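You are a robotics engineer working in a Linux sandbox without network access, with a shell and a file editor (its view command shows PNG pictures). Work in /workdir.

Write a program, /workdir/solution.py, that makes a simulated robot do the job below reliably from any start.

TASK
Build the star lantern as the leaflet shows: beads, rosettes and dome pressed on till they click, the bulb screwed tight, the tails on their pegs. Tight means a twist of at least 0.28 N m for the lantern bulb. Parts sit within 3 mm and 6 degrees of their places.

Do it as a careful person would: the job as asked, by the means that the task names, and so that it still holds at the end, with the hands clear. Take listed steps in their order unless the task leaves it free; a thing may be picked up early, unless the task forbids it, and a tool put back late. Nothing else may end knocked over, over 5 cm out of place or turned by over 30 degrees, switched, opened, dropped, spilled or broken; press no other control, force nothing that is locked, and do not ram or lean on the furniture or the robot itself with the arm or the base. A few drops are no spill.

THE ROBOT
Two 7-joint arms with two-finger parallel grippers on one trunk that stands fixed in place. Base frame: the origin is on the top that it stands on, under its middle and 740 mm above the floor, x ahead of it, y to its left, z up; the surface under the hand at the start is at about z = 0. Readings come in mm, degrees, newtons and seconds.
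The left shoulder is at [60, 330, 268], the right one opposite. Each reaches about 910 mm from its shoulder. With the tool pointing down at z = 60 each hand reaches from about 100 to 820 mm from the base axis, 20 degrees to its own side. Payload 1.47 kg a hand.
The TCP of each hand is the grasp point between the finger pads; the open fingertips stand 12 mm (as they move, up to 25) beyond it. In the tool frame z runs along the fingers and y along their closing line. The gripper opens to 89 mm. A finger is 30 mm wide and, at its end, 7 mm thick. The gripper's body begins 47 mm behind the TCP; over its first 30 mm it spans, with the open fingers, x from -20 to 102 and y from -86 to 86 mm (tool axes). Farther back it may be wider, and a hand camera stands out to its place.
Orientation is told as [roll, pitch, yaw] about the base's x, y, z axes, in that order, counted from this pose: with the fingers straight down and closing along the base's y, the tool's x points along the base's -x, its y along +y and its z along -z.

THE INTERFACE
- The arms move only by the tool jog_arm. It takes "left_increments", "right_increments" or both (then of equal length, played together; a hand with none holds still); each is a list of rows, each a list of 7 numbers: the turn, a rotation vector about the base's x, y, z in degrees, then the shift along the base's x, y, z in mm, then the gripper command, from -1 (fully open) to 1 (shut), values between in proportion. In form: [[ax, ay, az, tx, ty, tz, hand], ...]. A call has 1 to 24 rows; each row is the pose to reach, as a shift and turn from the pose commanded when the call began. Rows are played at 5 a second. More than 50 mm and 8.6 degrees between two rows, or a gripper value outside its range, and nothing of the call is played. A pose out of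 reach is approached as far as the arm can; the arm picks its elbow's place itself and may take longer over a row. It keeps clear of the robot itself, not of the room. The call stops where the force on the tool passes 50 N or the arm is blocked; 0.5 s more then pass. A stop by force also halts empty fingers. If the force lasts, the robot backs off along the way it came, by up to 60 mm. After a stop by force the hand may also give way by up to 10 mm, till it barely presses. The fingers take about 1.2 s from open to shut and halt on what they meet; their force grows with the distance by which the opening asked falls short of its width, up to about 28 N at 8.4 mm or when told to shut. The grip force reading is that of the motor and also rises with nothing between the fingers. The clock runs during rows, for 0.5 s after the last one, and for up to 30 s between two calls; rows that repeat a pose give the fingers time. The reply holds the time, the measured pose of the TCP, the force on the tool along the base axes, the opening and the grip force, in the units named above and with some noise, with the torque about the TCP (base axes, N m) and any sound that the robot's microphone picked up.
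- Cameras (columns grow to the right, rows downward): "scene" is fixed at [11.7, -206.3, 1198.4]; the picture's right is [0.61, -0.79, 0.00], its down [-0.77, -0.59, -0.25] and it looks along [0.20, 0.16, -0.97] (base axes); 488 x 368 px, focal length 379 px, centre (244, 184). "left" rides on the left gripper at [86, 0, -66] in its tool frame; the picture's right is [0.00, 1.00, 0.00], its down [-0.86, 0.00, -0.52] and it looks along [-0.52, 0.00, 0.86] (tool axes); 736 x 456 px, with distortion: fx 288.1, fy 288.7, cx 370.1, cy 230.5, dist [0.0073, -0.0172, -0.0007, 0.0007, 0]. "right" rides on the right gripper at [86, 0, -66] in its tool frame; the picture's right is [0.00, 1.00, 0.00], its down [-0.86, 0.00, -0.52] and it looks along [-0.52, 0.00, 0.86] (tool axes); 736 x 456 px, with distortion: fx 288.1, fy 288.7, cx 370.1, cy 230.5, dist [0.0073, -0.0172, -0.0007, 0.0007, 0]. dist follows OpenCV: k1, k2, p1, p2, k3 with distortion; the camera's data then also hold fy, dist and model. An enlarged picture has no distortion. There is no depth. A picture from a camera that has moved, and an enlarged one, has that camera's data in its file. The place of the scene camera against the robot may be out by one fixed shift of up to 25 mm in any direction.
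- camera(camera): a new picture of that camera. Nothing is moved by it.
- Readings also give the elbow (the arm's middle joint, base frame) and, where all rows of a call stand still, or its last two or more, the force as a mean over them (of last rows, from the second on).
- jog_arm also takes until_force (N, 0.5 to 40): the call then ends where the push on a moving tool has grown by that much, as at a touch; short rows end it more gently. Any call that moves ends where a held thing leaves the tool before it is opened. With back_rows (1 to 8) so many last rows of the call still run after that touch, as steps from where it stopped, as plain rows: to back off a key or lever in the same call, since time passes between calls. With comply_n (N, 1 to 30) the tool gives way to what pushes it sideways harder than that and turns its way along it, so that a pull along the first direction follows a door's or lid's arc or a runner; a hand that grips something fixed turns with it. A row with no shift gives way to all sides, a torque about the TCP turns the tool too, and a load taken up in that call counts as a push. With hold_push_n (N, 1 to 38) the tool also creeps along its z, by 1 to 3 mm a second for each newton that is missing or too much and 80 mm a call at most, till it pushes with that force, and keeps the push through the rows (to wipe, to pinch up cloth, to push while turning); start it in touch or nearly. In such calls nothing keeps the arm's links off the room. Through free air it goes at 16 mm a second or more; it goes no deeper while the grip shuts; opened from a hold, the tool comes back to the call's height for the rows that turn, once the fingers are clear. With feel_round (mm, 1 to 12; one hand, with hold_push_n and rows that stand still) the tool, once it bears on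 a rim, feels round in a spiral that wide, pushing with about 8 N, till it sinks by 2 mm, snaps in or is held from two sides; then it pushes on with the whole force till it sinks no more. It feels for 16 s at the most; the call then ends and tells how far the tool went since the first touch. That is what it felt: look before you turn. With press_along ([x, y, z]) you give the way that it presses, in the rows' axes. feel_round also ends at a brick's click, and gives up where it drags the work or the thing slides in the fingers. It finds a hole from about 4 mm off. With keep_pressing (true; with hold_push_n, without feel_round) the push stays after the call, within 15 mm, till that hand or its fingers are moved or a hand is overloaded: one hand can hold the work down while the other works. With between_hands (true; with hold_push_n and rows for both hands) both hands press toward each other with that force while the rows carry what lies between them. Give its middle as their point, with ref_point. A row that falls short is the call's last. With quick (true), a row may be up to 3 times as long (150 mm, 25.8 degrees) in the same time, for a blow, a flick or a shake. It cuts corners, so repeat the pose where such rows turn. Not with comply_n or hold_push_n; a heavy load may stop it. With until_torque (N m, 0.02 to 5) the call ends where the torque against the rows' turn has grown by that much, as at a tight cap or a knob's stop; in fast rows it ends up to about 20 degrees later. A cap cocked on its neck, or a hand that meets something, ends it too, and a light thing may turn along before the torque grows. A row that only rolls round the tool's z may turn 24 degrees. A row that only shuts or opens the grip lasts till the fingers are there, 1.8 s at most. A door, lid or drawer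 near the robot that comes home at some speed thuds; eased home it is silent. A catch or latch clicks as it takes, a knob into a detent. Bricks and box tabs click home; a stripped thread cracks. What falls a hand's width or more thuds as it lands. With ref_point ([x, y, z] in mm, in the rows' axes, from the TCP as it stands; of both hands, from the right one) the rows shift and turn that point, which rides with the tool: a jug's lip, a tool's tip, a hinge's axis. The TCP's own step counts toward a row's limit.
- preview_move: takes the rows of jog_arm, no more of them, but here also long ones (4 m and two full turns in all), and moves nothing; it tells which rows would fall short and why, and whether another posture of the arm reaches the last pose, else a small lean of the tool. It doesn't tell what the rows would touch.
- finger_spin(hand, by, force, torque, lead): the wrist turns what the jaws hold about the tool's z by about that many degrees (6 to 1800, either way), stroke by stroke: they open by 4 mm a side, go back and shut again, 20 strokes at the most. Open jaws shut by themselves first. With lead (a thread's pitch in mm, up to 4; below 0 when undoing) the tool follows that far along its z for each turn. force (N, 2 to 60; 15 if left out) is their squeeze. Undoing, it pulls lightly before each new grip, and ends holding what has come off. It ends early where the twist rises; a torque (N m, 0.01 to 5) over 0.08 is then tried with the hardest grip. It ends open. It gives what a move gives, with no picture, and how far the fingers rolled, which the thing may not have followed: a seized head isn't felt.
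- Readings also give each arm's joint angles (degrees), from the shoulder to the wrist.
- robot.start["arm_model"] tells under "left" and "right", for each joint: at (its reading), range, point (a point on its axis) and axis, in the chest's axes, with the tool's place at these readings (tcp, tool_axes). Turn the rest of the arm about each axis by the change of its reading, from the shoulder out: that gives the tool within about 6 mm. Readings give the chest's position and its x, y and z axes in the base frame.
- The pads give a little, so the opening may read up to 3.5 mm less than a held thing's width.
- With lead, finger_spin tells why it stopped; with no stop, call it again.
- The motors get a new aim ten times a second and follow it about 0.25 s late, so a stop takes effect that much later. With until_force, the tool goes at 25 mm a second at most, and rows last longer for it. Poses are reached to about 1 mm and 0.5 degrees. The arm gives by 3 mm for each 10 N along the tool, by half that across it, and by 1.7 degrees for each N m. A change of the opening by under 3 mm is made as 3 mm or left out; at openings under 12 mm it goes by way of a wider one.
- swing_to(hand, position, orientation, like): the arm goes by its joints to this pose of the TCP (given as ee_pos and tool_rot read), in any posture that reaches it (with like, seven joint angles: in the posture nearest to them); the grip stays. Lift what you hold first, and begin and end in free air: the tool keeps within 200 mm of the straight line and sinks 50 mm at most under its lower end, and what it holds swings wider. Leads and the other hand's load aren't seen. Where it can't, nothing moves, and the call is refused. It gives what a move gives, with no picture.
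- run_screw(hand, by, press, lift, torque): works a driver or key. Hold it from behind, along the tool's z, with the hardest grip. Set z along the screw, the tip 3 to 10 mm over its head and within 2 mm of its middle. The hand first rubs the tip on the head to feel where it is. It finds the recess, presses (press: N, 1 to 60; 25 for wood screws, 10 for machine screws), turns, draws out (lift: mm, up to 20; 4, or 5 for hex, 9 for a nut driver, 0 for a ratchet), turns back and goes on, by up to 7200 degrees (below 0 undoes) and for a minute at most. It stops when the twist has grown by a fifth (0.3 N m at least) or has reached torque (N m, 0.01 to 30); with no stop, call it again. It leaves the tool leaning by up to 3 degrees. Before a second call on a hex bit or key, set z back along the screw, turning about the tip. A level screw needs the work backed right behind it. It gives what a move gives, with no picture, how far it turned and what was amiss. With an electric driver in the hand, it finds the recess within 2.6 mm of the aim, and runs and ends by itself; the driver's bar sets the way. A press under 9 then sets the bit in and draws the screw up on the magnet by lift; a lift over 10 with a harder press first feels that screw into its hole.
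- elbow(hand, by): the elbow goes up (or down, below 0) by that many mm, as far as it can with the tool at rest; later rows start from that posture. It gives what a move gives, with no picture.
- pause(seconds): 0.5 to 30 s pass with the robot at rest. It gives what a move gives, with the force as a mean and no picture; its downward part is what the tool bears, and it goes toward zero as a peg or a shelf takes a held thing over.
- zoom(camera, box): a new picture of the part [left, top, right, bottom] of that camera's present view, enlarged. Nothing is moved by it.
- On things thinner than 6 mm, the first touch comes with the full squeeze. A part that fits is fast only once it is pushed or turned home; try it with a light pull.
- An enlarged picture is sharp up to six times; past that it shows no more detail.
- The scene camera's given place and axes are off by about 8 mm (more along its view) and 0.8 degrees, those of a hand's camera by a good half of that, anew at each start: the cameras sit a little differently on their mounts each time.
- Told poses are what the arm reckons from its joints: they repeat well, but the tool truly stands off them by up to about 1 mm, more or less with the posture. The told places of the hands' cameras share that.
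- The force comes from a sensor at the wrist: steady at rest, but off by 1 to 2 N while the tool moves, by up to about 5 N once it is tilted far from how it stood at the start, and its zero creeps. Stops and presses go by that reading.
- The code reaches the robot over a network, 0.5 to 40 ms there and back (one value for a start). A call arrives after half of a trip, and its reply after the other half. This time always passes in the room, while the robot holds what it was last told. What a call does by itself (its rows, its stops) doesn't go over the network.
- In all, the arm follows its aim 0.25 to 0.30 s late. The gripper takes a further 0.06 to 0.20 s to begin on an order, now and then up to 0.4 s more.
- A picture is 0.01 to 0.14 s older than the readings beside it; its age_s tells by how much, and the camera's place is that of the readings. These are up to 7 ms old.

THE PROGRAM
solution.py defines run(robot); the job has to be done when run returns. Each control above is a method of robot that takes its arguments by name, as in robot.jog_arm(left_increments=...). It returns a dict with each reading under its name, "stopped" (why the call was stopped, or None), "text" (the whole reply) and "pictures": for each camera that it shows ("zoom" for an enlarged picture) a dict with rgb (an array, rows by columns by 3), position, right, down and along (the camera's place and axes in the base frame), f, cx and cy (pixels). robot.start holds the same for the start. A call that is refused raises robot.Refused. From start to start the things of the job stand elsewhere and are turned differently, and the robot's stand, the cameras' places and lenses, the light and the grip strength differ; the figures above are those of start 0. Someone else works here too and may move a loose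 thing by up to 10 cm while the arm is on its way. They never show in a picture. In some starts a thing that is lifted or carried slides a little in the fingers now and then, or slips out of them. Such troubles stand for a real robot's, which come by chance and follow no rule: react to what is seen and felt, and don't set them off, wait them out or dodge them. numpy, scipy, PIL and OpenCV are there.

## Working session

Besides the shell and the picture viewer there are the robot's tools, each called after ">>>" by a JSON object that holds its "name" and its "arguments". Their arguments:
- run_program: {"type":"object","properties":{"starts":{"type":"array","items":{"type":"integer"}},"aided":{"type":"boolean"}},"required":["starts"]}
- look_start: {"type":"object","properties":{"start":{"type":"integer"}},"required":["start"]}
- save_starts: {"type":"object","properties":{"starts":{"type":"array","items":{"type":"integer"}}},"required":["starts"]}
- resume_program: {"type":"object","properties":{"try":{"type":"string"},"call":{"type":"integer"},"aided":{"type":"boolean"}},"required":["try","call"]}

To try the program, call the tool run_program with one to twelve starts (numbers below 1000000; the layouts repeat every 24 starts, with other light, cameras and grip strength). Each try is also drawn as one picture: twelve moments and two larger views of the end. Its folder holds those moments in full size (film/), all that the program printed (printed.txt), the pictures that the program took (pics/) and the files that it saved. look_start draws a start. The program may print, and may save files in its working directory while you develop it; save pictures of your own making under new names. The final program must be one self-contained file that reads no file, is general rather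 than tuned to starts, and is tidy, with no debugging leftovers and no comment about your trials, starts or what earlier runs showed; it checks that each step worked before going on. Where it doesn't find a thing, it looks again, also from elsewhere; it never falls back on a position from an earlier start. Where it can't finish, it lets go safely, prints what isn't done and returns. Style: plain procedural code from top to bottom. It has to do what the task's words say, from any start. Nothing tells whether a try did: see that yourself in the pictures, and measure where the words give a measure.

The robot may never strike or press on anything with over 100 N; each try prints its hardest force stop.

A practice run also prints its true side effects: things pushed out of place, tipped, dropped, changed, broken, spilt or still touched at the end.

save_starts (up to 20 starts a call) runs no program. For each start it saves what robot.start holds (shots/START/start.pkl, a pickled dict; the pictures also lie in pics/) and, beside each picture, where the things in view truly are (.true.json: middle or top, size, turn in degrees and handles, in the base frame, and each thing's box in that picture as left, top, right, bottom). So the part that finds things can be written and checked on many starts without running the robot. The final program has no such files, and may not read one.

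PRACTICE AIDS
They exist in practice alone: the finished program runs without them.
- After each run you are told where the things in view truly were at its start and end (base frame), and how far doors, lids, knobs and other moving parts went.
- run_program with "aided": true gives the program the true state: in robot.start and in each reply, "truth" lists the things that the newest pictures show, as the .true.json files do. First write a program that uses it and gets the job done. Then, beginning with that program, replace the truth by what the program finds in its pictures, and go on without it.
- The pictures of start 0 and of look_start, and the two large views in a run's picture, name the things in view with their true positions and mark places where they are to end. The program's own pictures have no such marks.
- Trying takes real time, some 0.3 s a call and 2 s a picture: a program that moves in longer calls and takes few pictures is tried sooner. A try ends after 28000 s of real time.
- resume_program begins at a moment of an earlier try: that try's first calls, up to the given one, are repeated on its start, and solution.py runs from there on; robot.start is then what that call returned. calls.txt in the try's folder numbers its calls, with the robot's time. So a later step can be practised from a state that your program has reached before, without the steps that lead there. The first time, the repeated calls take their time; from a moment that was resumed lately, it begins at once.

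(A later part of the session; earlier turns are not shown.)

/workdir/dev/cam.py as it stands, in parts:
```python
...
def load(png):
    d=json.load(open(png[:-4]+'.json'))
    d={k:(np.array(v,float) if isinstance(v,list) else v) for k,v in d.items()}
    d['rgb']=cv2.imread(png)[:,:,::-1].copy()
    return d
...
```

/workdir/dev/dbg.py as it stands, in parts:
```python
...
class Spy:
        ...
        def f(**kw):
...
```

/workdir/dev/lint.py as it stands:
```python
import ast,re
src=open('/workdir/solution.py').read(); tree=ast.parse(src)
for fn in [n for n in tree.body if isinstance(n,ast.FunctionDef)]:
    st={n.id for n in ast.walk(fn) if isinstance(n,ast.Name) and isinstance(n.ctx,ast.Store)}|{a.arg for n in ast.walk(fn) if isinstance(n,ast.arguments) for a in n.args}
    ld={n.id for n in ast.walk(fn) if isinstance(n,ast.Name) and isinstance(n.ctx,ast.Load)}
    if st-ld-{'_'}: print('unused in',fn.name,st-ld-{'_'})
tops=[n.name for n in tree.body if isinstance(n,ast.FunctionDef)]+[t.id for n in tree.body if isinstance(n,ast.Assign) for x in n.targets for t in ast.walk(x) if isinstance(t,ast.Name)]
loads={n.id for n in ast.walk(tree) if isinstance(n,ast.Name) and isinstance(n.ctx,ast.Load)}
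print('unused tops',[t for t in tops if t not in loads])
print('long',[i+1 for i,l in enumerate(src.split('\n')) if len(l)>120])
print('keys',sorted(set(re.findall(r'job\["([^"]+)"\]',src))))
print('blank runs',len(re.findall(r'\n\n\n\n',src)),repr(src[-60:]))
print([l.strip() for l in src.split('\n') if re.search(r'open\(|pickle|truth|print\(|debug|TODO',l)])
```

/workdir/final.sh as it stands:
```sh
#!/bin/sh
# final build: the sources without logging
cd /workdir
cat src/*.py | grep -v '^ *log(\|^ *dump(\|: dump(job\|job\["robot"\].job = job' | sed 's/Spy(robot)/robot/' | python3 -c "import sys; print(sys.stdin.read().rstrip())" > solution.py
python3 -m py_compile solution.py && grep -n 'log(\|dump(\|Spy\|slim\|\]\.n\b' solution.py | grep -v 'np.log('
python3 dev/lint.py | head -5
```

>>> {"name": "run_program", "arguments": {"starts": [2407,2408,2409,2410,2411,2412,2413,2414]}}

```text
start 2407: the program ran to its end; ended at 1017 s after 494 calls; force stops 0; side effects: none; picture: runs/042_start2407/film.png
truly, at the start (base frame, mm): lantern frame middle [359.0, -125.0, 21.0], turned -90.0 degrees; red star point middle [226.0, 97.0, 10.0], turned -17.0 degrees; red star point middle [200.0, 265.0, 10.0], turned 29.0 degrees; red star point middle [308.0, 418.0, 10.0], turned 148.0 degrees; red star point middle [585.0, 251.0, 10.0], turned -119.0 degrees; red star point middle [363.0, 122.0, 10.0], turned -87.0 degrees; blue collar middle [413.0, 266.0, 9.0], turned -87.0 degrees; pink lantern tail middle [158.0, 432.0, 7.0], turned 165.0 degrees; pink lantern tail middle [466.0, 423.0, 7.0], turned -10.0 degrees; yellow bead middle [560.0, -325.0, 9.0], turned -134.0 degrees; green rosette middle [625.0, -364.0, 9.0], turned 73.0 degrees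; yellow bead middle [340.0, -525.0, 9.0], turned 82.0 degrees; green rosette middle [326.0, -467.0, 9.0], turned 41.0 degrees; yellow bead middle [276.0, -383.0, 9.0], turned 166.0 degrees; yellow bead middle [218.0, -326.0, 9.0], turned 25.0 degrees; green rosette middle [496.0, -411.0, 9.0], turned 138.0 degrees
truly, at the end (base frame, mm): lantern frame middle [360.0, -127.0, 21.0], turned -90.0 degrees; red star point middle [388.0, -202.0, 16.0], turned -73.0 degrees; red star point middle [442.0, -128.0, 16.0], turned 0.0 degrees; red star point middle [388.0, -53.0, 16.0], turned 72.0 degrees; red star point middle [300.0, -81.0, 16.0], turned 144.0 degrees; red star point middle [300.0, -173.0, 16.0], turned -144.0 degrees; blue collar middle [363.0, -127.0, 23.0], turned -136.0 degrees; pink lantern tail middle [197.0, -207.0, 11.0], turned 180.0 degrees; pink lantern tail middle [198.0, -46.0, 11.0], turned 180.0 degrees; yellow bead middle [395.0, -225.0, 23.0], turned -102.0 degrees; green rosette middle [333.0, -219.0, 15.0], turned 159.0 degrees; yellow bead middle [280.0, -187.0, 23.0], turned 113.0 degrees; green rosette middle [442.0, -70.0, 15.0], turned 168.0 degrees; green rosette middle [442.0, -184.0, 15.0], turned -138.0 degrees; yellow bead middle [280.0, -66.0, 23.0], turned -11.0 degrees; green rosette middle [334.0, -35.0, 15.0], turned -162.0 degrees
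A bead has slipped out of the fingers.
The lantern is built.

start 2408: the program ran to its end; ended at 909 s after 456 calls; force stops 0; side effects: none; picture: runs/042_start2408/film.png
truly, at the start (base frame, mm): lantern frame middle [382.0, 381.0, 21.0], turned -88.0 degrees; red star point middle [110.0, 908.0, 10.0], turned 15.0 degrees; red star point middle [199.0, 734.0, 10.0], turned -75.0 degrees; red star point middle [104.0, 556.0, 10.0], turned 171.0 degrees; red star point middle [632.0, 849.0, 10.0], turned 28.0 degrees; red star point middle [440.0, 644.0, 10.0], turned 92.0 degrees; blue collar middle [388.0, 787.0, 9.0], turned 34.0 degrees; pink lantern tail middle [524.0, 775.0, 7.0], turned -91.0 degrees; pink lantern tail middle [286.0, 935.0, 7.0], turned -140.0 degrees; yellow bead middle [574.0, 171.0, 9.0], turned 37.0 degrees; green rosette middle [221.0, 129.0, 9.0], turned -112.0 degrees; yellow bead middle [401.0, 123.0, 9.0], turned 148.0 degrees; green rosette middle [341.0, 25.0, 9.0], turned -54.0 degrees; yellow bead middle [238.0, -25.0, 9.0], turned 117.0 degrees; green rosette middle [301.0, 142.0, 9.0], turned 77.0 degrees; yellow bead middle [562.0, 38.0, 9.0], turned -65.0 degrees
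truly, at the end (base frame, mm): lantern frame middle [381.0, 381.0, 21.0], turned -88.0 degrees; red star point middle [405.0, 457.0, 16.0], turned 74.0 degrees; red star point middle [323.0, 333.0, 16.0], turned -142.0 degrees; red star point middle [319.0, 425.0, 16.0], turned 146.0 degrees; red star point middle [411.0, 308.0, 16.0], turned -70.0 degrees; red star point middle [463.0, 384.0, 16.0], turned 2.0 degrees; blue collar middle [385.0, 382.0, 23.0], turned -23.0 degrees; pink lantern tail middle [215.0, 456.0, 11.0], turned -179.0 degrees; pink lantern tail middle [221.0, 296.0, 11.0], turned -179.0 degrees; yellow bead middle [303.0, 318.0, 23.0], turned 165.0 degrees; green rosette middle [358.0, 288.0, 15.0], turned -56.0 degrees; yellow bead middle [299.0, 439.0, 23.0], turned 111.0 degrees; green rosette middle [465.0, 327.0, 15.0], turned 17.0 degrees; yellow bead middle [420.0, 285.0, 23.0], turned 108.0 degrees; green rosette middle [287.0, 378.0, 15.0], turned -130.0 degrees; yellow bead middle [487.0, 385.0, 23.0], turned -34.0 degrees
The lantern is built.

start 2409: the program ran to its end; ended at 908 s after 434 calls; force stops 0; side effects: none; picture: runs/042_start2409/film.png
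truly, at the start (base frame, mm): lantern frame middle [283.0, -220.0, 21.0], turned -180.0 degrees; red star point middle [140.0, 139.0, 10.0], turned 161.0 degrees; red star point middle [291.0, 50.0, 10.0], turned 171.0 degrees; red star point middle [184.0, 278.0, 10.0], turned 74.0 degrees; red star point middle [305.0, 352.0, 10.0], turned -153.0 degrees; red star point middle [421.0, 31.0, 10.0], turned 110.0 degrees; blue collar middle [313.0, 226.0, 9.0], turned 73.0 degrees; pink lantern tail middle [539.0, 200.0, 7.0], turned -57.0 degrees; pink lantern tail middle [528.0, 341.0, 7.0], turned 24.0 degrees; yellow bead middle [486.0, -386.0, 9.0], turned 57.0 degrees; green rosette middle [172.0, -602.0, 9.0], turned 160.0 degrees; yellow bead middle [476.0, -436.0, 9.0], turned 12.0 degrees; green rosette middle [463.0, -521.0, 9.0], turned -49.0 degrees; yellow bead middle [636.0, -417.0, 9.0], turned 69.0 degrees; green rosette middle [162.0, -400.0, 9.0], turned -166.0 degrees; yellow bead middle [359.0, -525.0, 9.0], turned 22.0 degrees
truly, at the end (base frame, mm): lantern frame middle [282.0, -222.0, 21.0], turned 180.0 degrees; red star point middle [282.0, -304.0, 16.0], turned -90.0 degrees; red star point middle [237.0, -162.0, 16.0], turned 126.0 degrees; red star point middle [207.0, -249.0, 16.0], turned -162.0 degrees; red star point middle [357.0, -250.0, 16.0], turned -18.0 degrees; red star point middle [329.0, -162.0, 16.0], turned 54.0 degrees; blue collar middle [282.0, -225.0, 23.0], turned 42.0 degrees; pink lantern tail middle [362.0, -60.0, 11.0], turned 90.0 degrees; pink lantern tail middle [204.0, -58.0, 11.0], turned 89.0 degrees; yellow bead middle [380.0, -258.0, 23.0], turned -20.0 degrees; green rosette middle [374.0,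 -196.0, 15.0], turned -48.0 degrees; yellow bead middle [222.0, -141.0, 23.0], turned 154.0 degrees; green rosette middle [338.0, -304.0, 15.0], turned -17.0 degrees; yellow bead middle [184.0, -256.0, 23.0], turned 176.0 degrees; green rosette middle [190.0, -194.0, 15.0], turned -75.0 degrees; yellow bead middle [343.0, -142.0, 23.0], turned 106.0 degrees
The lantern is built.

start 2410: the program ran to its end; ended at 953 s after 451 calls; force stops 0; side effects: none; picture: runs/042_start2410/film.png
truly, at the start (base frame, mm): lantern frame middle [359.0, -125.0, 21.0], turned -90.0 degrees; red star point middle [295.0, 81.0, 10.0], turned 84.0 degrees; red star point middle [183.0, 126.0, 10.0], turned 123.0 degrees; red star point middle [427.0, 269.0, 10.0], turned 27.0 degrees; red star point middle [227.0, 402.0, 10.0], turned 173.0 degrees; red star point middle [417.0, 127.0, 10.0], turned -12.0 degrees; blue collar middle [638.0, 254.0, 9.0], turned -118.0 degrees; pink lantern tail middle [399.0, 494.0, 7.0], turned 6.0 degrees; pink lantern tail middle [536.0, 378.0, 7.0], turned -87.0 degrees; yellow bead middle [460.0, 56.0, 9.0], turned -124.0 degrees; green rosette middle [335.0, -441.0, 9.0], turned -13.0 degrees; green rosette middle [197.0, -506.0, 9.0], turned 65.0 degrees; yellow bead middle [498.0, -465.0, 9.0], turned -131.0 degrees; green rosette middle [263.0, -370.0, 9.0], turned -138.0 degrees; yellow bead middle [335.0, -308.0, 9.0], turned -28.0 degrees; green rosette middle [346.0, -521.0, 9.0], turned -167.0 degrees
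truly, at the end (base frame, mm): lantern frame middle [360.0, -127.0, 21.0], turned -91.0 degrees; red star point middle [441.0, -128.0, 16.0], turned -1.0 degrees; red star point middle [300.0, -79.0, 16.0], turned 143.0 degrees; red star point middle [299.0, -172.0, 16.0], turned -145.0 degrees; red star point middle [389.0, -52.0, 16.0], turned 71.0 degrees; red star point middle [386.0, -201.0, 16.0], turned -73.0 degrees; blue collar middle [363.0, -127.0, 23.0], turned -179.0 degrees; pink lantern tail middle [199.0, -44.0, 11.0], turned 179.0 degrees; pink lantern tail middle [196.0, -205.0, 11.0], turned 179.0 degrees; yellow bead middle [397.0, -29.0, 23.0], turned -99.0 degrees; green rosette middle [441.0, -185.0, 15.0], turned 25.0 degrees; yellow bead middle [393.0, -225.0, 23.0], turned -79.0 degrees; green rosette middle [335.0, -34.0, 15.0], turned 156.0 degrees; yellow bead middle [466.0, -128.0, 23.0], turned 152.0 degrees; green rosette middle [443.0, -71.0, 15.0], turned -89.0 degrees; yellow bead middle [279.0, -186.0, 23.0], turned 3.0 degrees
The lantern is built.

start 2411: the program ran to its end; ended at 870 s after 414 calls; force stops 0; side effects: none; picture: runs/042_start2411/film.png
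truly, at the start (base frame, mm): lantern frame middle [358.0, -124.0, 21.0], turned -92.0 degrees; red star point middle [543.0, 272.0, 10.0], turned -62.0 degrees; red star point middle [283.0, 149.0, 10.0], turned 169.0 degrees; red star point middle [263.0, 298.0, 10.0], turned -60.0 degrees; red star point middle [250.0, 478.0, 10.0], turned -46.0 degrees; red star point middle [406.0, 146.0, 10.0], turned -163.0 degrees; pink lantern tail middle [504.0, 398.0, 7.0], turned -4.0 degrees; pink lantern tail middle [499.0, 511.0, 7.0], turned -169.0 degrees; yellow bead middle [344.0, -457.0, 9.0], turned -7.0 degrees; green rosette middle [381.0, -386.0, 9.0], turned -140.0 degrees; yellow bead middle [249.0, -309.0, 9.0], turned -144.0 degrees; green rosette middle [534.0, -449.0, 9.0], turned -60.0 degrees; yellow bead middle [306.0, -425.0, 9.0], turned -95.0 degrees; green rosette middle [483.0, -313.0, 9.0], turned 69.0 degrees; yellow bead middle [384.0, -439.0, 9.0], turned 108.0 degrees; green rosette middle [434.0, -462.0, 9.0], turned -5.0 degrees
truly, at the end (base frame, mm): lantern frame middle [359.0, -126.0, 21.0], turned -96.0 degrees; red star point middle [395.0, -55.0, 16.0], turned 66.0 degrees; red star point middle [303.0, -74.0, 16.0], turned 138.0 degrees; red star point middle [440.0, -136.0, 16.0], turned -6.0 degrees; red star point middle [378.0, -203.0, 16.0], turned -78.0 degrees; red star point middle [294.0, -166.0, 16.0], turned -150.0 degrees; blue collar middle [362.0, -126.0, 23.0], turned -121.0 degrees; pink lantern tail middle [188.0, -188.0, 11.0], turned 173.0 degrees; pink lantern tail middle [205.0, -29.0, 11.0], turned 174.0 degrees; yellow bead middle [383.0, -228.0, 23.0], turned -100.0 degrees; green rosette middle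 [266.0, -116.0, 15.0], turned -72.0 degrees; yellow bead middle [464.0, -138.0, 23.0], turned 65.0 degrees; green rosette middle [342.0, -32.0, 15.0], turned -2.0 degrees; yellow bead middle [273.0, -178.0, 23.0], turned -41.0 degrees; green rosette middle [446.0, -79.0, 15.0], turned 113.0 degrees; yellow bead middle [286.0, -58.0, 23.0], turned 80.0 degrees
The lantern is built.

start 2412: the program ran to its end; ended at 912 s after 429 calls; force stops 0; side effects: none; picture: runs/042_start2412/film.png
truly, at the start (base frame, mm): lantern frame middle [323.0, -226.0, 21.0], turned -90.0 degrees; red star point middle [203.0, -20.0, 10.0], turned -7.0 degrees; red star point middle [227.0, 84.0, 10.0], turned 40.0 degrees; red star point middle [279.0, 341.0, 10.0], turned -116.0 degrees; red star point middle [396.0, 26.0, 10.0], turned 11.0 degrees; blue collar middle [498.0, 342.0, 9.0], turned -91.0 degrees; pink lantern tail middle [379.0, 165.0, 7.0], turned 55.0 degrees; pink lantern tail middle [533.0, 156.0, 7.0], turned 46.0 degrees; yellow bead middle [343.0, -405.0, 9.0], turned 99.0 degrees; green rosette middle [321.0, -630.0, 9.0], turned -51.0 degrees; yellow bead middle [618.0, -436.0, 9.0], turned 9.0 degrees; green rosette middle [378.0, -569.0, 9.0], turned 88.0 degrees; yellow bead middle [194.0, -547.0, 9.0], turned 171.0 degrees; green rosette middle [181.0, -413.0, 9.0], turned 62.0 degrees; yellow bead middle [521.0, -498.0, 9.0], turned -93.0 degrees; green rosette middle [261.0, -503.0, 9.0], turned -121.0 degrees
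truly, at the end (base frame, mm): lantern frame middle [365.0, -227.0, 21.0], turned -91.0 degrees; red star point middle [391.0, -302.0, 16.0], turned -73.0 degrees; red star point middle [304.0, -272.0, 16.0], turned -145.0 degrees; red star point middle [305.0, -180.0, 16.0], turned 143.0 degrees; red star point middle [447.0, -229.0, 16.0], turned -1.0 degrees; blue collar middle [368.0, -227.0, 23.0], turned -153.0 degrees; pink lantern tail middle [204.0, -143.0, 11.0], turned 179.0 degrees; pink lantern tail middle [201.0, -303.0, 11.0], turned 178.0 degrees; yellow bead middle [399.0, -326.0, 23.0], turned 104.0 degrees; green rosette middle [337.0, -319.0, 15.0], turned 50.0 degrees; yellow bead middle [284.0, -286.0, 23.0], turned 140.0 degrees; green rosette middle [448.0, -171.0, 15.0], turned 92.0 degrees; green rosette middle [272.0, -225.0, 15.0], turned 91.0 degrees; yellow bead middle [472.0, -229.0, 23.0], turned -75.0 degrees; green rosette middle [340.0, -134.0, 15.0], turned -28.0 degrees; yellow bead middle [286.0, -165.0, 23.0], turned 107.0 degrees
The lantern is built.

start 2413: the program ran to its end; ended at 1114 s after 555 calls; force stops 0; side effects: none; picture: runs/042_start2413/film.png
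truly, at the start (base frame, mm): lantern frame middle [378.0, -136.0, 21.0], turned -86.0 degrees; red star point middle [130.0, -34.0, 10.0], turned -133.0 degrees; red star point middle [154.0, 250.0, 10.0], turned 4.0 degrees; red star point middle [355.0, 353.0, 10.0], turned -112.0 degrees; red star point middle [228.0, 418.0, 10.0], turned 152.0 degrees; red star point middle [301.0, 228.0, 10.0], turned 166.0 degrees; blue collar middle [511.0, 328.0, 9.0], turned 167.0 degrees; pink lantern tail middle [474.0, 509.0, 7.0], turned 170.0 degrees; pink lantern tail middle [430.0, 443.0, 7.0], turned -180.0 degrees; yellow bead middle [482.0, -332.0, 9.0], turned -162.0 degrees; green rosette middle [463.0, -393.0, 9.0], turned -90.0 degrees; yellow bead middle [456.0, -442.0, 9.0], turned -22.0 degrees; green rosette middle [328.0, -328.0, 9.0], turned -146.0 degrees; yellow bead middle [174.0, -335.0, 9.0], turned 149.0 degrees; green rosette middle [264.0, -418.0, 9.0], turned -113.0 degrees; yellow bead middle [518.0, -377.0, 9.0], turned -153.0 degrees
truly, at the end (base frame, mm): lantern frame middle [377.0, -138.0, 21.0], turned -87.0 degrees; red star point middle [318.0, -187.0, 16.0], turned -141.0 degrees; red star point middle [408.0, -212.0, 16.0], turned -69.0 degrees; red star point middle [401.0, -62.0, 16.0], turned 75.0 degrees; red star point middle [458.0, -134.0, 16.0], turned 3.0 degrees; red star point middle [314.0, -94.0, 16.0], turned 147.0 degrees; blue collar middle [380.0, -138.0, 23.0], turned 111.0 degrees; pink lantern tail middle [218.0, -227.0, 11.0], turned -176.0 degrees; pink lantern tail middle [210.0, -66.0, 11.0], turned -177.0 degrees; yellow bead middle [407.0, -38.0, 23.0], turned -71.0 degrees; green rosette middle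 [283.0, -142.0, 15.0], turned -27.0 degrees; yellow bead middle [294.0, -81.0, 23.0], turned -56.0 degrees; green rosette middle [346.0, -47.0, 15.0], turned -94.0 degrees; yellow bead middle [483.0, -133.0, 23.0], turned 149.0 degrees; green rosette middle [456.0, -77.0, 15.0], turned -103.0 degrees; yellow bead middle [300.0, -202.0, 23.0], turned -111.0 degrees
A point has slipped out of the fingers.
A point has slipped out of the fingers.
The lantern is built.

start 2414: the program ran to its end; ended at 1025 s after 495 calls; force stops 0; side effects: none; picture: runs/042_start2414/film.png
truly, at the start (base frame, mm): lantern frame middle [365.0, -205.0, 21.0], turned -89.0 degrees; red star point middle [264.0, 56.0, 10.0], turned 144.0 degrees; red star point middle [229.0, 163.0, 10.0], turned -5.0 degrees; red star point middle [304.0, 261.0, 10.0], turned 1.0 degrees; red star point middle [52.0, 182.0, 10.0], turned 105.0 degrees; red star point middle [488.0, 39.0, 10.0], turned 105.0 degrees; blue collar middle [490.0, 172.0, 9.0], turned 166.0 degrees; pink lantern tail middle [437.0, 283.0, 7.0], turned 175.0 degrees; pink lantern tail middle [354.0, 376.0, 7.0], turned -28.0 degrees; yellow bead middle [250.0, -618.0, 9.0], turned -150.0 degrees; green rosette middle [628.0, -508.0, 9.0], turned 99.0 degrees; yellow bead middle [573.0, -490.0, 9.0], turned -146.0 degrees; green rosette middle [296.0, -384.0, 9.0], turned -106.0 degrees; yellow bead middle [426.0, -502.0, 9.0], turned -179.0 degrees; green rosette middle [137.0, -469.0, 9.0], turned 142.0 degrees; yellow bead middle [298.0, -472.0, 9.0], turned -140.0 degrees
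truly, at the end (base frame, mm): lantern frame middle [364.0, -210.0, 21.0], turned -90.0 degrees; red star point middle [303.0, -164.0, 16.0], turned 144.0 degrees; red star point middle [391.0, -135.0, 16.0], turned 72.0 degrees; red star point middle [304.0, -257.0, 16.0], turned -144.0 degrees; red star point middle [392.0, -284.0, 16.0], turned -72.0 degrees; red star point middle [445.0, -209.0, 16.0], turned 0.0 degrees; blue collar middle [368.0, -209.0, 23.0], turned 122.0 degrees; pink lantern tail middle [201.0, -131.0, 11.0], turned -180.0 degrees; pink lantern tail middle [202.0, -291.0, 11.0], turned -180.0 degrees; yellow bead middle [400.0, -308.0, 23.0], turned -161.0 degrees; green rosette middle [338.0, -302.0, 15.0], turned 123.0 degrees; yellow bead middle [470.0, -209.0, 23.0], turned -132.0 degrees; green rosette middle [446.0, -152.0, 15.0], turned -55.0 degrees; yellow bead middle [399.0, -112.0, 23.0], turned -72.0 degrees; green rosette middle [270.0, -210.0, 15.0], turned -83.0 degrees; yellow bead middle [284.0, -271.0, 23.0], turned -72.0 degrees
A tail has slipped out of the fingers.
The lantern is built.
```

```bash
cd /workdir; python3 dev/rep.py runs/042_* | sed 's/\[inspect.*//' | cut -c1-900
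```

```text
042_start2407 calib.5 found20 min2.3 ....|@121 poL c21* chk(0 m.52 c.90) |@135 poL c3 held@143(-.7 .2 -2.8 t3 m.92) +|@163 beR c3 <thud> any@194(z6 t3 .97/.86) |@194 beR c1* any@228(z0 t3 .97/.84) ++|@260 beR c6 chk(0 m.63 c.99) <snap> +.+|@323 roR c11 held@334(1.5 1.0 -2.2 t0 m.82) <snap> +++|@386 buR c0 spin400 spin460 [gap .97 .94] +.|@455 taL c24* |@470 taL c6 
042_start2408 calib.2 found20 min1.7 |@56 poL c3 any@87(z0 t1 .96/.90) ....|@145 poL c21* .+++|@223 beL c3 t6.4 <snap> |@240 beL c3 chk(0 m.63 c.99) t7.0 <snap> .++|@304 roL c11 t6.9 <snap> |@320 roL c11 t7.0 <snap> |@337 roL c11 t6.9 <snap> |@354 buL c0 spin400 spin470 [gap 1.13 .97] +|@405 taL c4 held@416(-.8 -.5 .4 t0 m.48) |@420 taL c15* |@435 taL c6 
042_start2409 calib.6 found20 min2.6 ....|@122 poL c80* chk(0 m.53 c1.00) held@133(.0 .0 .0 t0 m.00) |@137 poR c12 held@149(-2.3 -.1 -5.6 t2 m.77) held@152(-.2 -.1 -.6 t3 m.78) ++++|@219 beR c16 t7.1 <snap> .|@250 roR c10 held@260(-.3 -.3 2.9 t1 m.86) <snap> ++|@297 roR c15 t8.2 <snap> |@314 roR c32* +|@344 buR c1 spin400 spin474 [gap 1.11 .94] +.|@410 taL c5 
042_start2410 calib.4 found20 min3.1 |@60 poL c2 any@90(z-0 t1 .95/.69) ....|@148 poL c6 sit(.5 m.54 c.96) +++++.++++|@326 roR c30* +|@357 buR c1 spin400 spin459 [gap 1.02 .92] +.|@426 taL c6 
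042_start2411 calib.6 found20 min2.2 ....|@122 poL c6 chk(1 m.56 c.92) +++++.+++++|@310 buR c14* |@325 buR c1 spin400 frm@340(.4 -4.1 m.98) spin468 [gap 1.12 .92] +.|@389 taL c7 
042_start2412 calib.7 found20 min1.6 ....|@121 poL c17* .++++|@215 beR c10 t5.6 <snap> .+++|@296 roR c15 t7.2 <snap> +|@328 buR c0 spin400 spin472 [gap 1.07 .97] |@364 doR c4 <snap> [shift tail [42.  .] 7108.08 22.14] .|@404 taL c14 sit(1.2 m.59 c.84) 
042_start2413 calib1.0 found20 min2.3 ..|@90 poL c3 STOP@99(SLIP) any@122(z-1 t0 .91/.69) |@122 poL c3 STOP@130(SLIP) any@153(z-1 t0 .95/.78) |@153 poL c3 sit(.9 m.56 c.94) |@165 poL c7 any@198(z-1 t1 .92/.61) |@198 poL c20* .|@229 poL c28* chk(2 m.40 c.91) .++|@293 beR c13 t7.1 t6.8 <snap> +|@327 beR c28* +.+++++|@451 buR c15* |@464 buR c1 spin400 spin460 [gap 1.05 .96] |@497 doR c3 held@508(1.5 .8 .2 t1 m.59) <snap> .|@530 taL c5 held@542(-1.0 .1 .4 t2 m.53) 
042_start2414 calib.7 found20 min1.8 ..|@91 poR c3 any@122(z-0 t1 .97/.74) ..|@154 poL c17* |@169 poR c3 held@181(-2.3 -.1 -2.3 t2 m.94) +++++.+++++|@362 buR c12* |@376 buR c0 spin400 spin459 [gap 1.06 .97] +|@425 taL c3 STOP@434(SLIP) any@457(z0 t0 .92/.77) .|@470 taL c14 
```

```bash
cd /workdir && ./final.sh | head -2; cp solution.py dev/final_043.py; cp -r src src_bak8; md5sum solution.py; wc -l solution.py
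```

```text
unused tops ['run']
long []
7667eb334412940096472d91dacb45fc  solution.py
1742 solution.py
```

>>> {"name": "run_program", "arguments": {"starts": [2415,2416,2417,2418,2419,2420,2422,2423]}}

```text
start 2415: the program ran to its end; ended at 921 s after 443 calls; force stops 0; side effects: none; picture: runs/043_start2415/film.png
truly, at the start (base frame, mm): lantern frame middle [303.0, -142.0, 21.0], turned 95.0 degrees; red star point middle [288.0, 75.0, 10.0], turned -4.0 degrees; red star point middle [280.0, 157.0, 10.0], turned 0.0 degrees; red star point middle [218.0, 371.0, 10.0], turned 41.0 degrees; red star point middle [101.0, 99.0, 10.0], turned 79.0 degrees; red star point middle [447.0, 126.0, 10.0], turned 117.0 degrees; blue collar middle [629.0, 171.0, 9.0], turned 157.0 degrees; pink lantern tail middle [408.0, 240.0, 7.0], turned 159.0 degrees; pink lantern tail middle [367.0, 381.0, 7.0], turned 18.0 degrees; yellow bead middle [457.0, -556.0, 9.0], turned 9.0 degrees; green rosette middle [161.0, -418.0, 9.0], turned 137.0 degrees; yellow bead middle [376.0, -364.0, 9.0], turned -11.0 degrees; green rosette middle [585.0, -415.0, 9.0], turned -48.0 degrees; yellow bead middle [466.0, -337.0, 9.0], turned -124.0 degrees; green rosette middle [248.0, -603.0, 9.0], turned -123.0 degrees; yellow bead middle [318.0, -448.0, 9.0], turned -37.0 degrees
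truly, at the end (base frame, mm): lantern frame middle [261.0, -153.0, 21.0], turned 93.0 degrees; red star point middle [318.0, -103.0, 16.0], turned 39.0 degrees; red star point middle [324.0, -196.0, 16.0], turned -33.0 degrees; red star point middle [179.0, -157.0, 16.0], turned -176.0 degrees; red star point middle [238.0, -229.0, 16.0], turned -105.0 degrees; red star point middle [229.0, -80.0, 16.0], turned 111.0 degrees; blue collar middle [258.0, -153.0, 23.0], turned 26.0 degrees; pink lantern tail middle [429.0, -223.0, 11.0], turned 4.0 degrees; pink lantern tail middle [419.0, -63.0, 11.0], turned 3.0 degrees; yellow bead middle [345.0, -208.0, 23.0], turned 50.0 degrees; green rosette middle [183.0, -214.0, 15.0], turned 147.0 degrees; yellow bead middle [220.0, -57.0, 23.0], turned 131.0 degrees; green rosette middle [176.0, -100.0, 15.0], turned -172.0 degrees; yellow bead middle [155.0, -159.0, 23.0], turned -177.0 degrees; green rosette middle [355.0, -147.0, 15.0], turned -1.0 degrees; yellow bead middle [337.0, -87.0, 23.0], turned 35.0 degrees
The lantern is built.

start 2416: the program ran to its end; ended at 973 s after 477 calls; force stops 0; side effects: none; picture: runs/043_start2416/film.png
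truly, at the start (base frame, mm): lantern frame middle [381.0, -158.0, 21.0], turned 1.0 degrees; red star point middle [277.0, 53.0, 10.0], turned 166.0 degrees; red star point middle [285.0, 169.0, 10.0], turned -5.0 degrees; red star point middle [455.0, 48.0, 10.0], turned -22.0 degrees; blue collar middle [406.0, 178.0, 9.0], turned -85.0 degrees; pink lantern tail middle [630.0, 343.0, 7.0], turned 55.0 degrees; pink lantern tail middle [381.0, 320.0, 7.0], turned -32.0 degrees; yellow bead middle [447.0, -350.0, 9.0], turned 132.0 degrees; green rosette middle [237.0, -413.0, 9.0], turned -47.0 degrees; yellow bead middle [482.0, -446.0, 9.0], turned 154.0 degrees; green rosette middle [316.0, -391.0, 9.0], turned 9.0 degrees; yellow bead middle [520.0, -385.0, 9.0], turned 112.0 degrees; green rosette middle [145.0, -171.0, 9.0], turned -86.0 degrees; yellow bead middle [178.0, -263.0, 9.0], turned 151.0 degrees; green rosette middle [532.0, -487.0, 9.0], turned 150.0 degrees; yellow bead middle [273.0, -481.0, 9.0], turned -68.0 degrees
truly, at the end (base frame, mm): lantern frame middle [382.0, -161.0, 21.0], turned 1.0 degrees; red star point middle [381.0, -79.0, 16.0], turned 91.0 degrees; red star point middle [457.0, -132.0, 16.0], turned 19.0 degrees; red star point middle [307.0, -135.0, 16.0], turned 164.0 degrees; red star point middle [337.0, -221.0, 16.0], turned -125.0 degrees; red star point middle [430.0, -220.0, 16.0], turned -53.0 degrees; blue collar middle [382.0, -157.0, 23.0], turned -119.0 degrees; pink lantern tail middle [466.0, -322.0, 11.0], turned -88.0 degrees; pink lantern tail middle [306.0, -325.0, 11.0], turned -89.0 degrees; yellow bead middle [380.0, -54.0, 23.0], turned -163.0 degrees; green rosette middle [437.0, -77.0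, 15.0], turned 38.0 degrees; yellow bead middle [479.0, -123.0, 23.0], turned -170.0 degrees; green rosette middle [475.0, -185.0, 15.0], turned 52.0 degrees; yellow bead middle [283.0, -128.0, 23.0], turned -145.0 degrees; green rosette middle [323.0, -80.0, 15.0], turned -18.0 degrees; yellow bead middle [444.0, -239.0, 23.0], turned 21.0 degrees
A collar has slipped out of the fingers.
The lantern is built.

start 2417: the program ran to its end; ended at 1002 s after 483 calls; force stops 0; side effects: none; picture: runs/043_start2417/film.png
truly, at the start (base frame, mm): lantern frame middle [344.0, -206.0, 21.0], turned -92.0 degrees; red star point middle [270.0, 59.0, 10.0], turned -168.0 degrees; red star point middle [145.0, 189.0, 10.0], turned 37.0 degrees; red star point middle [329.0, 395.0, 10.0], turned -71.0 degrees; red star point middle [441.0, 12.0, 10.0], turned 20.0 degrees; blue collar middle [341.0, 226.0, 9.0], turned -131.0 degrees; pink lantern tail middle [559.0, 311.0, 7.0], turned -111.0 degrees; pink lantern tail middle [515.0, 172.0, 7.0], turned -92.0 degrees; yellow bead middle [571.0, -434.0, 9.0], turned -64.0 degrees; green rosette middle [644.0, -417.0, 9.0], turned 128.0 degrees; yellow bead middle [303.0, -378.0, 9.0], turned 26.0 degrees; green rosette middle [258.0, -623.0, 9.0], turned -140.0 degrees; yellow bead middle [340.0, -418.0, 9.0], turned -87.0 degrees; green rosette middle [482.0, -422.0, 9.0], turned 85.0 degrees; yellow bead middle [440.0, -575.0, 9.0], turned 9.0 degrees; green rosette middle [250.0, -449.0, 9.0], turned 0.0 degrees
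truly, at the end (base frame, mm): lantern frame middle [351.0, -186.0, 21.0], turned -93.0 degrees; red star point middle [294.0, -136.0, 16.0], turned 141.0 degrees; red star point middle [289.0, -228.0, 16.0], turned -147.0 degrees; red star point middle [375.0, -262.0, 16.0], turned -75.0 degrees; red star point middle [433.0, -191.0, 16.0], turned -4.0 degrees; blue collar middle [355.0, -186.0, 23.0], turned -180.0 degrees; pink lantern tail middle [193.0, -96.0, 11.0], turned 177.0 degrees; pink lantern tail middle [184.0, -256.0, 11.0], turned 176.0 degrees; yellow bead middle [380.0, -286.0, 23.0], turned -144.0 degrees; green rosette middle [429.0, -247.0, 15.0], turned -136.0 degrees; yellow bead middle [275.0, -120.0, 23.0], turned 17.0 degrees; green rosette middle [319.0, -276.0, 15.0], turned -125.0 degrees; yellow bead middle [268.0, -241.0, 23.0], turned -40.0 degrees; green rosette middle [330.0, -92.0, 15.0], turned 148.0 degrees; yellow bead middle [457.0, -192.0, 23.0], turned 68.0 degrees; green rosette middle [258.0, -180.0, 15.0], turned 87.0 degrees
The lantern is built.

start 2418: the program ran to its end; ended at 1149 s after 557 calls; force stops 0; side effects: none; picture: runs/043_start2418/film.png
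truly, at the start (base frame, mm): lantern frame middle [269.0, -113.0, 21.0], turned 8.0 degrees; red star point middle [257.0, 131.0, 10.0], turned 9.0 degrees; red star point middle [140.0, 190.0, 10.0], turned -93.0 degrees; red star point middle [497.0, 464.0, 10.0], turned -138.0 degrees; red star point middle [292.0, 449.0, 10.0], turned 40.0 degrees; red star point middle [412.0, 150.0, 10.0], turned 111.0 degrees; blue collar middle [413.0, 285.0, 9.0], turned -99.0 degrees; pink lantern tail middle [430.0, 375.0, 7.0], turned -180.0 degrees; pink lantern tail middle [604.0, 335.0, 7.0], turned -167.0 degrees; yellow bead middle [528.0, -346.0, 9.0], turned -161.0 degrees; green rosette middle [305.0, -402.0, 9.0], turned 162.0 degrees; yellow bead middle [458.0, -164.0, 9.0], turned -5.0 degrees; green rosette middle [630.0, -306.0, 9.0], turned -91.0 degrees; yellow bead middle [354.0, -340.0, 9.0], turned -130.0 degrees; green rosette middle [400.0, -402.0, 9.0], turned -180.0 degrees; yellow bead middle [279.0, -490.0, 9.0], turned -43.0 degrees
truly, at the end (base frame, mm): lantern frame middle [265.0, -78.0, 21.0], turned 4.0 degrees; red star point middle [189.0, -56.0, 16.0], turned 166.0 degrees; red star point middle [224.0, -141.0, 16.0], turned -122.0 degrees; red star point middle [259.0, 4.0, 16.0], turned 94.0 degrees; red star point middle [315.0, -135.0, 16.0], turned -50.0 degrees; red star point middle [337.0, -45.0, 16.0], turned 22.0 degrees; blue collar middle [265.0, -75.0, 23.0], turned -170.0 degrees; pink lantern tail middle [357.0, -235.0, 11.0], turned -86.0 degrees; pink lantern tail middle [198.0, -246.0, 11.0], turned -85.0 degrees; yellow bead middle [360.0, -36.0, 23.0], turned -139.0 degrees; green rosette middle [316.0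, 8.0, 15.0], turned 175.0 degrees; yellow bead middle [258.0, 28.0, 23.0], turned 58.0 degrees; green rosette middle [202.0, -1.0, 15.0], turned -20.0 degrees; yellow bead middle [331.0, -154.0, 23.0], turned 179.0 degrees; green rosette middle [359.0, -98.0, 15.0], turned -133.0 degrees; yellow bead middle [211.0, -162.0, 23.0], turned 45.0 degrees
A point has slipped out of the fingers.
The lantern is built.

start 2419: the program ran to its end; ended at 981 s after 463 calls; force stops 0; side effects: none; picture: runs/043_start2419/film.png
truly, at the start (base frame, mm): lantern frame middle [338.0, -211.0, 21.0], turned -90.0 degrees; red star point middle [245.0, 13.0, 10.0], turned -40.0 degrees; red star point middle [189.0, 137.0, 10.0], turned -21.0 degrees; red star point middle [615.0, 239.0, 10.0], turned 88.0 degrees; red star point middle [399.0, 351.0, 10.0], turned -170.0 degrees; red star point middle [451.0, 6.0, 10.0], turned -38.0 degrees; blue collar middle [366.0, 147.0, 9.0], turned 88.0 degrees; pink lantern tail middle [222.0, 258.0, 7.0], turned -69.0 degrees; yellow bead middle [397.0, -488.0, 9.0], turned -153.0 degrees; green rosette middle [333.0, -475.0, 9.0], turned 74.0 degrees; yellow bead middle [279.0, -489.0, 9.0], turned 58.0 degrees; green rosette middle [670.0, -381.0, 9.0], turned 68.0 degrees; yellow bead middle [315.0, -402.0, 9.0], turned -135.0 degrees; green rosette middle [267.0, -568.0, 9.0], turned -140.0 degrees; yellow bead middle [604.0, -511.0, 9.0], turned -74.0 degrees; green rosette middle [334.0, -557.0, 9.0], turned -140.0 degrees
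truly, at the end (base frame, mm): lantern frame middle [369.0, -199.0, 21.0], turned -91.0 degrees; red star point middle [398.0, -125.0, 16.0], turned 71.0 degrees; red star point middle [308.0, -244.0, 16.0], turned -146.0 degrees; red star point middle [395.0, -275.0, 16.0], turned -73.0 degrees; red star point middle [310.0, -152.0, 16.0], turned 143.0 degrees; red star point middle [451.0, -202.0, 16.0], turned -1.0 degrees; blue collar middle [373.0, -199.0, 23.0], turned 57.0 degrees; pink lantern tail middle [208.0, -115.0, 11.0], turned 178.0 degrees; pink lantern tail middle [205.0, -276.0, 11.0], turned 178.0 degrees; yellow bead middle [476.0, -202.0, 23.0], turned -109.0 degrees; green rosette middle [345.0, -107.0, 15.0], turned 151.0 degrees; yellow bead middle [288.0, -258.0, 23.0], turned 93.0 degrees; green rosette middle [341.0, -291.0, 15.0], turned 123.0 degrees; yellow bead middle [291.0, -137.0, 23.0], turned -157.0 degrees; green rosette middle [450.0, -258.0, 15.0], turned -73.0 degrees; green rosette middle [452.0, -144.0, 15.0], turned -134.0 degrees
The lantern is built.

start 2420: the program ran to its end; ended at 1024 s after 498 calls; force stops 1, the hardest at 50 N; side effects: none; picture: runs/043_start2420/film.png
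truly, at the start (base frame, mm): lantern frame middle [374.0, -234.0, 21.0], turned -87.0 degrees; red star point middle [286.0, -12.0, 10.0], turned 25.0 degrees; red star point middle [148.0, 157.0, 10.0], turned 33.0 degrees; red star point middle [233.0, 306.0, 10.0], turned 158.0 degrees; red star point middle [356.0, 383.0, 10.0], turned -6.0 degrees; red star point middle [471.0, 1.0, 10.0], turned -173.0 degrees; blue collar middle [393.0, 160.0, 9.0], turned -99.0 degrees; pink lantern tail middle [550.0, 228.0, 7.0], turned 90.0 degrees; pink lantern tail middle [389.0, 281.0, 7.0], turned 154.0 degrees; yellow bead middle [463.0, -428.0, 9.0], turned 49.0 degrees; green rosette middle [218.0, -490.0, 9.0], turned 8.0 degrees; yellow bead middle [182.0, -415.0, 9.0], turned -29.0 degrees; green rosette middle [294.0, -488.0, 9.0], turned -117.0 degrees; yellow bead middle [243.0, -585.0, 9.0], turned 71.0 degrees; green rosette middle [131.0, -195.0, 9.0], turned 118.0 degrees; yellow bead middle [126.0, -533.0, 9.0], turned -30.0 degrees
truly, at the end (base frame, mm): lantern frame middle [373.0, -238.0, 21.0], turned -88.0 degrees; red star point middle [454.0, -235.0, 16.0], turned 2.0 degrees; red star point middle [402.0, -312.0, 16.0], turned -70.0 degrees; red star point middle [311.0, -193.0, 16.0], turned 146.0 degrees; red star point middle [314.0, -285.0, 16.0], turned -142.0 degrees; blue collar middle [376.0, -237.0, 23.0], turned -142.0 degrees; pink lantern tail middle [212.0, -323.0, 11.0], turned -179.0 degrees; pink lantern tail middle [207.0, -162.0, 11.0], turned -178.0 degrees; yellow bead middle [291.0, -179.0, 23.0], turned 60.0 degrees; green rosette middle [453.0, -178.0, 15.0], turned 16.0 degrees; yellow bead middle [294.0,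 -300.0, 23.0], turned -168.0 degrees; green rosette middle [349.0, -331.0, 15.0], turned -73.0 degrees; yellow bead middle [479.0, -234.0, 23.0], turned 144.0 degrees; green rosette middle [279.0, -240.0, 15.0], turned 120.0 degrees; yellow bead middle [411.0, -334.0, 23.0], turned -28.0 degrees; green rosette middle [343.0, -146.0, 15.0], turned 106.0 degrees
A point has slipped out of the fingers.
The lantern is built.

start 2422: the program ran to its end; ended at 895 s after 434 calls; force stops 0; side effects: none; picture: runs/043_start2422/film.png
truly, at the start (base frame, mm): lantern frame middle [381.0, 443.0, 21.0], turned -175.0 degrees; red star point middle [92.0, 535.0, 10.0], turned -141.0 degrees; red star point middle [270.0, 733.0, 10.0], turned -8.0 degrees; red star point middle [316.0, 998.0, 10.0], turned -11.0 degrees; red star point middle [174.0, 862.0, 10.0], turned -157.0 degrees; red star point middle [436.0, 650.0, 10.0], turned -1.0 degrees; blue collar middle [410.0, 771.0, 9.0], turned -82.0 degrees; pink lantern tail middle [638.0, 876.0, 7.0], turned -23.0 degrees; pink lantern tail middle [563.0, 768.0, 7.0], turned 128.0 degrees; yellow bead middle [366.0, 78.0, 9.0], turned 168.0 degrees; green rosette middle [497.0, 233.0, 9.0], turned 137.0 degrees; yellow bead middle [269.0, 117.0, 9.0], turned 69.0 degrees; green rosette middle [131.0, 140.0, 9.0], turned -37.0 degrees; yellow bead middle [460.0, 175.0, 9.0], turned -100.0 degrees; green rosette middle [175.0, 269.0, 9.0], turned -179.0 degrees; yellow bead middle [551.0, 219.0, 9.0], turned 160.0 degrees
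truly, at the end (base frame, mm): lantern frame middle [379.0, 444.0, 21.0], turned -177.0 degrees; red star point middle [330.0, 502.0, 16.0], turned 130.0 degrees; red star point middle [422.0, 507.0, 16.0], turned 57.0 degrees; red star point middle [384.0, 363.0, 16.0], turned -87.0 degrees; red star point middle [306.0, 413.0, 16.0], turned -159.0 degrees; red star point middle [456.0, 421.0, 16.0], turned -15.0 degrees; blue collar middle [379.0, 440.0, 23.0], turned -109.0 degrees; pink lantern tail middle [451.0, 612.0, 11.0], turned 93.0 degrees; pink lantern tail middle [290.0, 602.0, 11.0], turned 93.0 degrees; yellow bead middle [479.0, 415.0, 23.0], turned -160.0 degrees; green rosette middle [441.0, 366.0, 15.0], turned 177.0 degrees; yellow bead middle [314.0, 521.0, 23.0], turned 79.0 degrees; green rosette middle [327.0, 359.0, 15.0], turned 35.0 degrees; yellow bead middle [283.0, 404.0, 23.0], turned -61.0 degrees; green rosette middle [286.0, 466.0, 15.0], turned -102.0 degrees; yellow bead middle [385.0, 338.0, 23.0], turned -161.0 degrees
The lantern is built.

start 2423: the program ran to its end; ended at 942 s after 450 calls; force stops 0; side effects: none; picture: runs/043_start2423/film.png
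truly, at the start (base frame, mm): lantern frame middle [264.0, -133.0, 21.0], turned 176.0 degrees; red star point middle [298.0, 102.0, 10.0], turned -3.0 degrees; red star point middle [403.0, 171.0, 10.0], turned -94.0 degrees; red star point middle [222.0, 234.0, 10.0], turned -180.0 degrees; red star point middle [184.0, 382.0, 10.0], turned 101.0 degrees; red star point middle [508.0, 60.0, 10.0], turned -11.0 degrees; blue collar middle [526.0, 184.0, 9.0], turned -24.0 degrees; pink lantern tail middle [364.0, 311.0, 7.0], turned 25.0 degrees; pink lantern tail middle [495.0, 378.0, 7.0], turned -172.0 degrees; yellow bead middle [471.0, -346.0, 9.0], turned -144.0 degrees; green rosette middle [335.0, -451.0, 9.0], turned 125.0 degrees; yellow bead middle [553.0, -475.0, 9.0], turned -112.0 degrees; green rosette middle [142.0, -547.0, 9.0], turned -1.0 degrees; yellow bead middle [417.0, -325.0, 9.0], turned 58.0 degrees; green rosette middle [402.0, -535.0, 9.0], turned 129.0 degrees; yellow bead middle [221.0, -421.0, 9.0], turned 45.0 degrees
truly, at the end (base frame, mm): lantern frame middle [264.0, -137.0, 21.0], turned 175.0 degrees; red star point middle [315.0, -81.0, 16.0], turned 49.0 degrees; red star point middle [337.0, -171.0, 16.0], turned -22.0 degrees; red star point middle [223.0, -74.0, 16.0], turned 121.0 degrees; red star point middle [187.0, -158.0, 16.0], turned -167.0 degrees; red star point middle [257.0, -219.0, 16.0], turned -95.0 degrees; blue collar middle [264.0, -141.0, 23.0], turned -74.0 degrees; pink lantern tail middle [197.0, 32.0, 11.0], turned 86.0 degrees; pink lantern tail middle [357.0, 19.0, 11.0], turned 85.0 degrees; green rosette middle [174.0, -103.0, 15.0], turned 157.0 degrees; yellow bead middle [210.0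, -52.0, 23.0], turned 20.0 degrees; green rosette middle [358.0, -118.0, 15.0], turned 148.0 degrees; yellow bead middle [331.0, -62.0, 23.0], turned 109.0 degrees; green rosette middle [272.0, -44.0, 15.0], turned -175.0 degrees; yellow bead middle [255.0, -243.0, 23.0], turned 159.0 degrees; green rosette middle [200.0, -214.0, 15.0], turned -86.0 degrees
A bead has slipped out of the fingers.
The lantern is built.
```

```bash
cd /workdir; awk '{print NF}' runs/043_start2420/calls.txt | sort | uniq -c; python3 - <<'EOF'
import glob,json
run='runs/043_start2420'
calls=[l.split() for l in open(run+'/calls.txt') if l[0].isdigit()]
fs=sorted((f for f in glob.glob(run+'/pics/*.json') if '/000_' not in f),key=lambda f:int(f.split('/')[-1].split('_')[0]))
k=0; t=0; out=''
for c in calls:
    d=float(c[1])-t; t=float(c[1])
    if c[3] in('camera','zoom'):
        p=json.load(open(fs[k]))['position']; k+=1
        out+=('\n@%s '%c[0]+'Z(%d,%d)'%tuple(p[:2]) if c[3]=='zoom' else ' C')
    else: out+=' '+c[3][0]+'%.1f'%d
print('\n'.join(l[:150] for l in out.split('\n')[1:]))
EOF
```

```text
    498 4
@73 Z(537,-225) j3.3 j1.1 j1.0 j1.6 j4.9 C j1.9 C j3.9 C j3.8 C j5.7 j1.6 C
@89 Z(477,-331) j3.8 C
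@92 Z(552,-203) j3.8 C
@95 Z(422,-128) j8.1 C j1.8 j1.5 j2.0 j5.0 C
@103 Z(383,33) j1.0 j1.7 j1.6 j1.3 j2.9 s2.6 C j2.7 C j3.9 C j3.8 C j5.6 j1.6 C
@120 Z(400,-104) j3.8 C
@123 Z(399,44) j3.8 C
@126 Z(251,43) j7.6 C j1.7 j1.6 j1.7 j5.1 C
@134 Z(536,-227) j4.6 j1.6 j1.4 C j3.2 C j1.9 j1.5 j1.7 j5.5 j1.4 C
@147 Z(388,-227) j5.1 j1.6 j1.4 C j3.2 s2.3 s2.0 j2.8 C j2.0 j1.5 j1.7 j5.5 j4.4 C
@163 Z(419,-80) j4.8 j1.5 j1.4 C j2.5 s3.5 j1.8 C j1.8 j1.5 j1.8 j5.4 j3.8 C
@178 Z(395,-247) j4.8 j1.6 j1.4 C j2.7 s2.5 j1.8 C j1.5 j1.5 j1.8 j5.5 j4.1 C
@193 Z(426,-362) j5.4 j1.5 j1.4 C j5.2 s3.1 s2.6 j3.6 C j1.5 j1.7 j1.8 j5.4 j2.8 C
@209 Z(426,-52) j3.4 j3.0 j2.4 j1.4 C j3.0 s2.8 j2.6 C j1.6 j1.7 j1.8 j5.4 j2.8 C
@225 Z(567,-225) j3.6 j2.9 j2.0 j1.4 C j2.8 s1.9 j1.8 C j1.5 j1.7 j1.8 j5.4 j1.8 C
@241 Z(445,-413) j3.3 j3.1 j1.6 j1.3 C j2.7 s1.5 j1.8 C j1.4 j1.8 j1.8 j5.4 j1.4 C
@257 Z(362,-226) j3.6 j4.0 j1.3 j1.4 C j2.6 s1.9 j1.8 C j1.5 j1.8 j1.7 j1.8 j1.4 j2.7 s2.6 C s2.9 j2.0 C j2.0 s1.9 j1.6 C j1.6 s1.9 j2.0 C j2.2 s3.8 j
@290 Z(134,-504) j4.6 C
@293 Z(226,-590) j1.6 s3.7 j1.8 C
@298 Z(191,-459) j6.1 s2.5 j1.8 C j1.4 j1.8 j1.8 j5.4 j1.8 C
@309 Z(222,-361) j3.7 j4.0 j1.3 j1.4 C j2.9 s3.3 j2.2 C j1.6 j1.7 j2.2 j5.4 j2.2 C
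@325 Z(460,-210) j5.4 j1.1 j1.6 j1.4 C j3.7 s1.8 j2.0 C j1.5 j1.8 j1.8 j5.4 j3.8 C
@341 Z(396,-79) j3.6 j3.2 j1.6 j1.4 C j2.9 s1.7 j1.8 C j1.4 j1.8 j1.8 j3.8 C
@356 Z(436,-309) j3.7 j3.6 j1.6 j1.4 C j3.0 C j1.4 j1.8 j1.8 j5.4 j1.8 C
@370 Z(463,-203) j3.6 j3.0 j2.0 j1.4 C j2.7 s2.4 j1.8 C j1.4 j1.8 j1.8 j5.4 j2.2 C
@386 Z(523,-227) j3.9 j3.2 j1.3 j1.4 C j2.5 s2.3 j1.8 C j1.4 j1.9 j1.8 j3.8 C
@401 Z(326,-149) j3.8 j3.5 j1.6 j1.3 C j2.8 s2.2 j1.6 C j1.2 j2.2 j1.8 j5.2 C
@416 Z(459,-211) j3.2 f28.9 j1.4 j1.4 C j2.4 s2.1 j1.4 C j4.9 s3.0 j4.4 j2.6 j2.0 C j2.8 f39.7 j1.2 j2.8 C
@437 Z(460,-214) j1.0 j1.2 j3.2 s2.8 j3.0 s2.4 j2.6 C j1.2 j2.6 j1.8 j5.4 j1.2 C
@452 Z(460,-216) j5.5 j1.9 j3.4 j2.4 j1.4 C j2.1 s2.3 s2.3 j2.6 C j1.4 j1.6 j1.8 j5.4 j3.0 C
@470 Z(326,-159) j4.9 j1.6 j1.3 C j3.0 s3.5 j1.8 C j1.4 j1.7 j1.5 j5.5 j5.4 C
@485 Z(340,-319) j5.1 j1.5 j1.4 C j3.9 s3.6 s2.6 C j4.1 C j4.1 C s3.4
```

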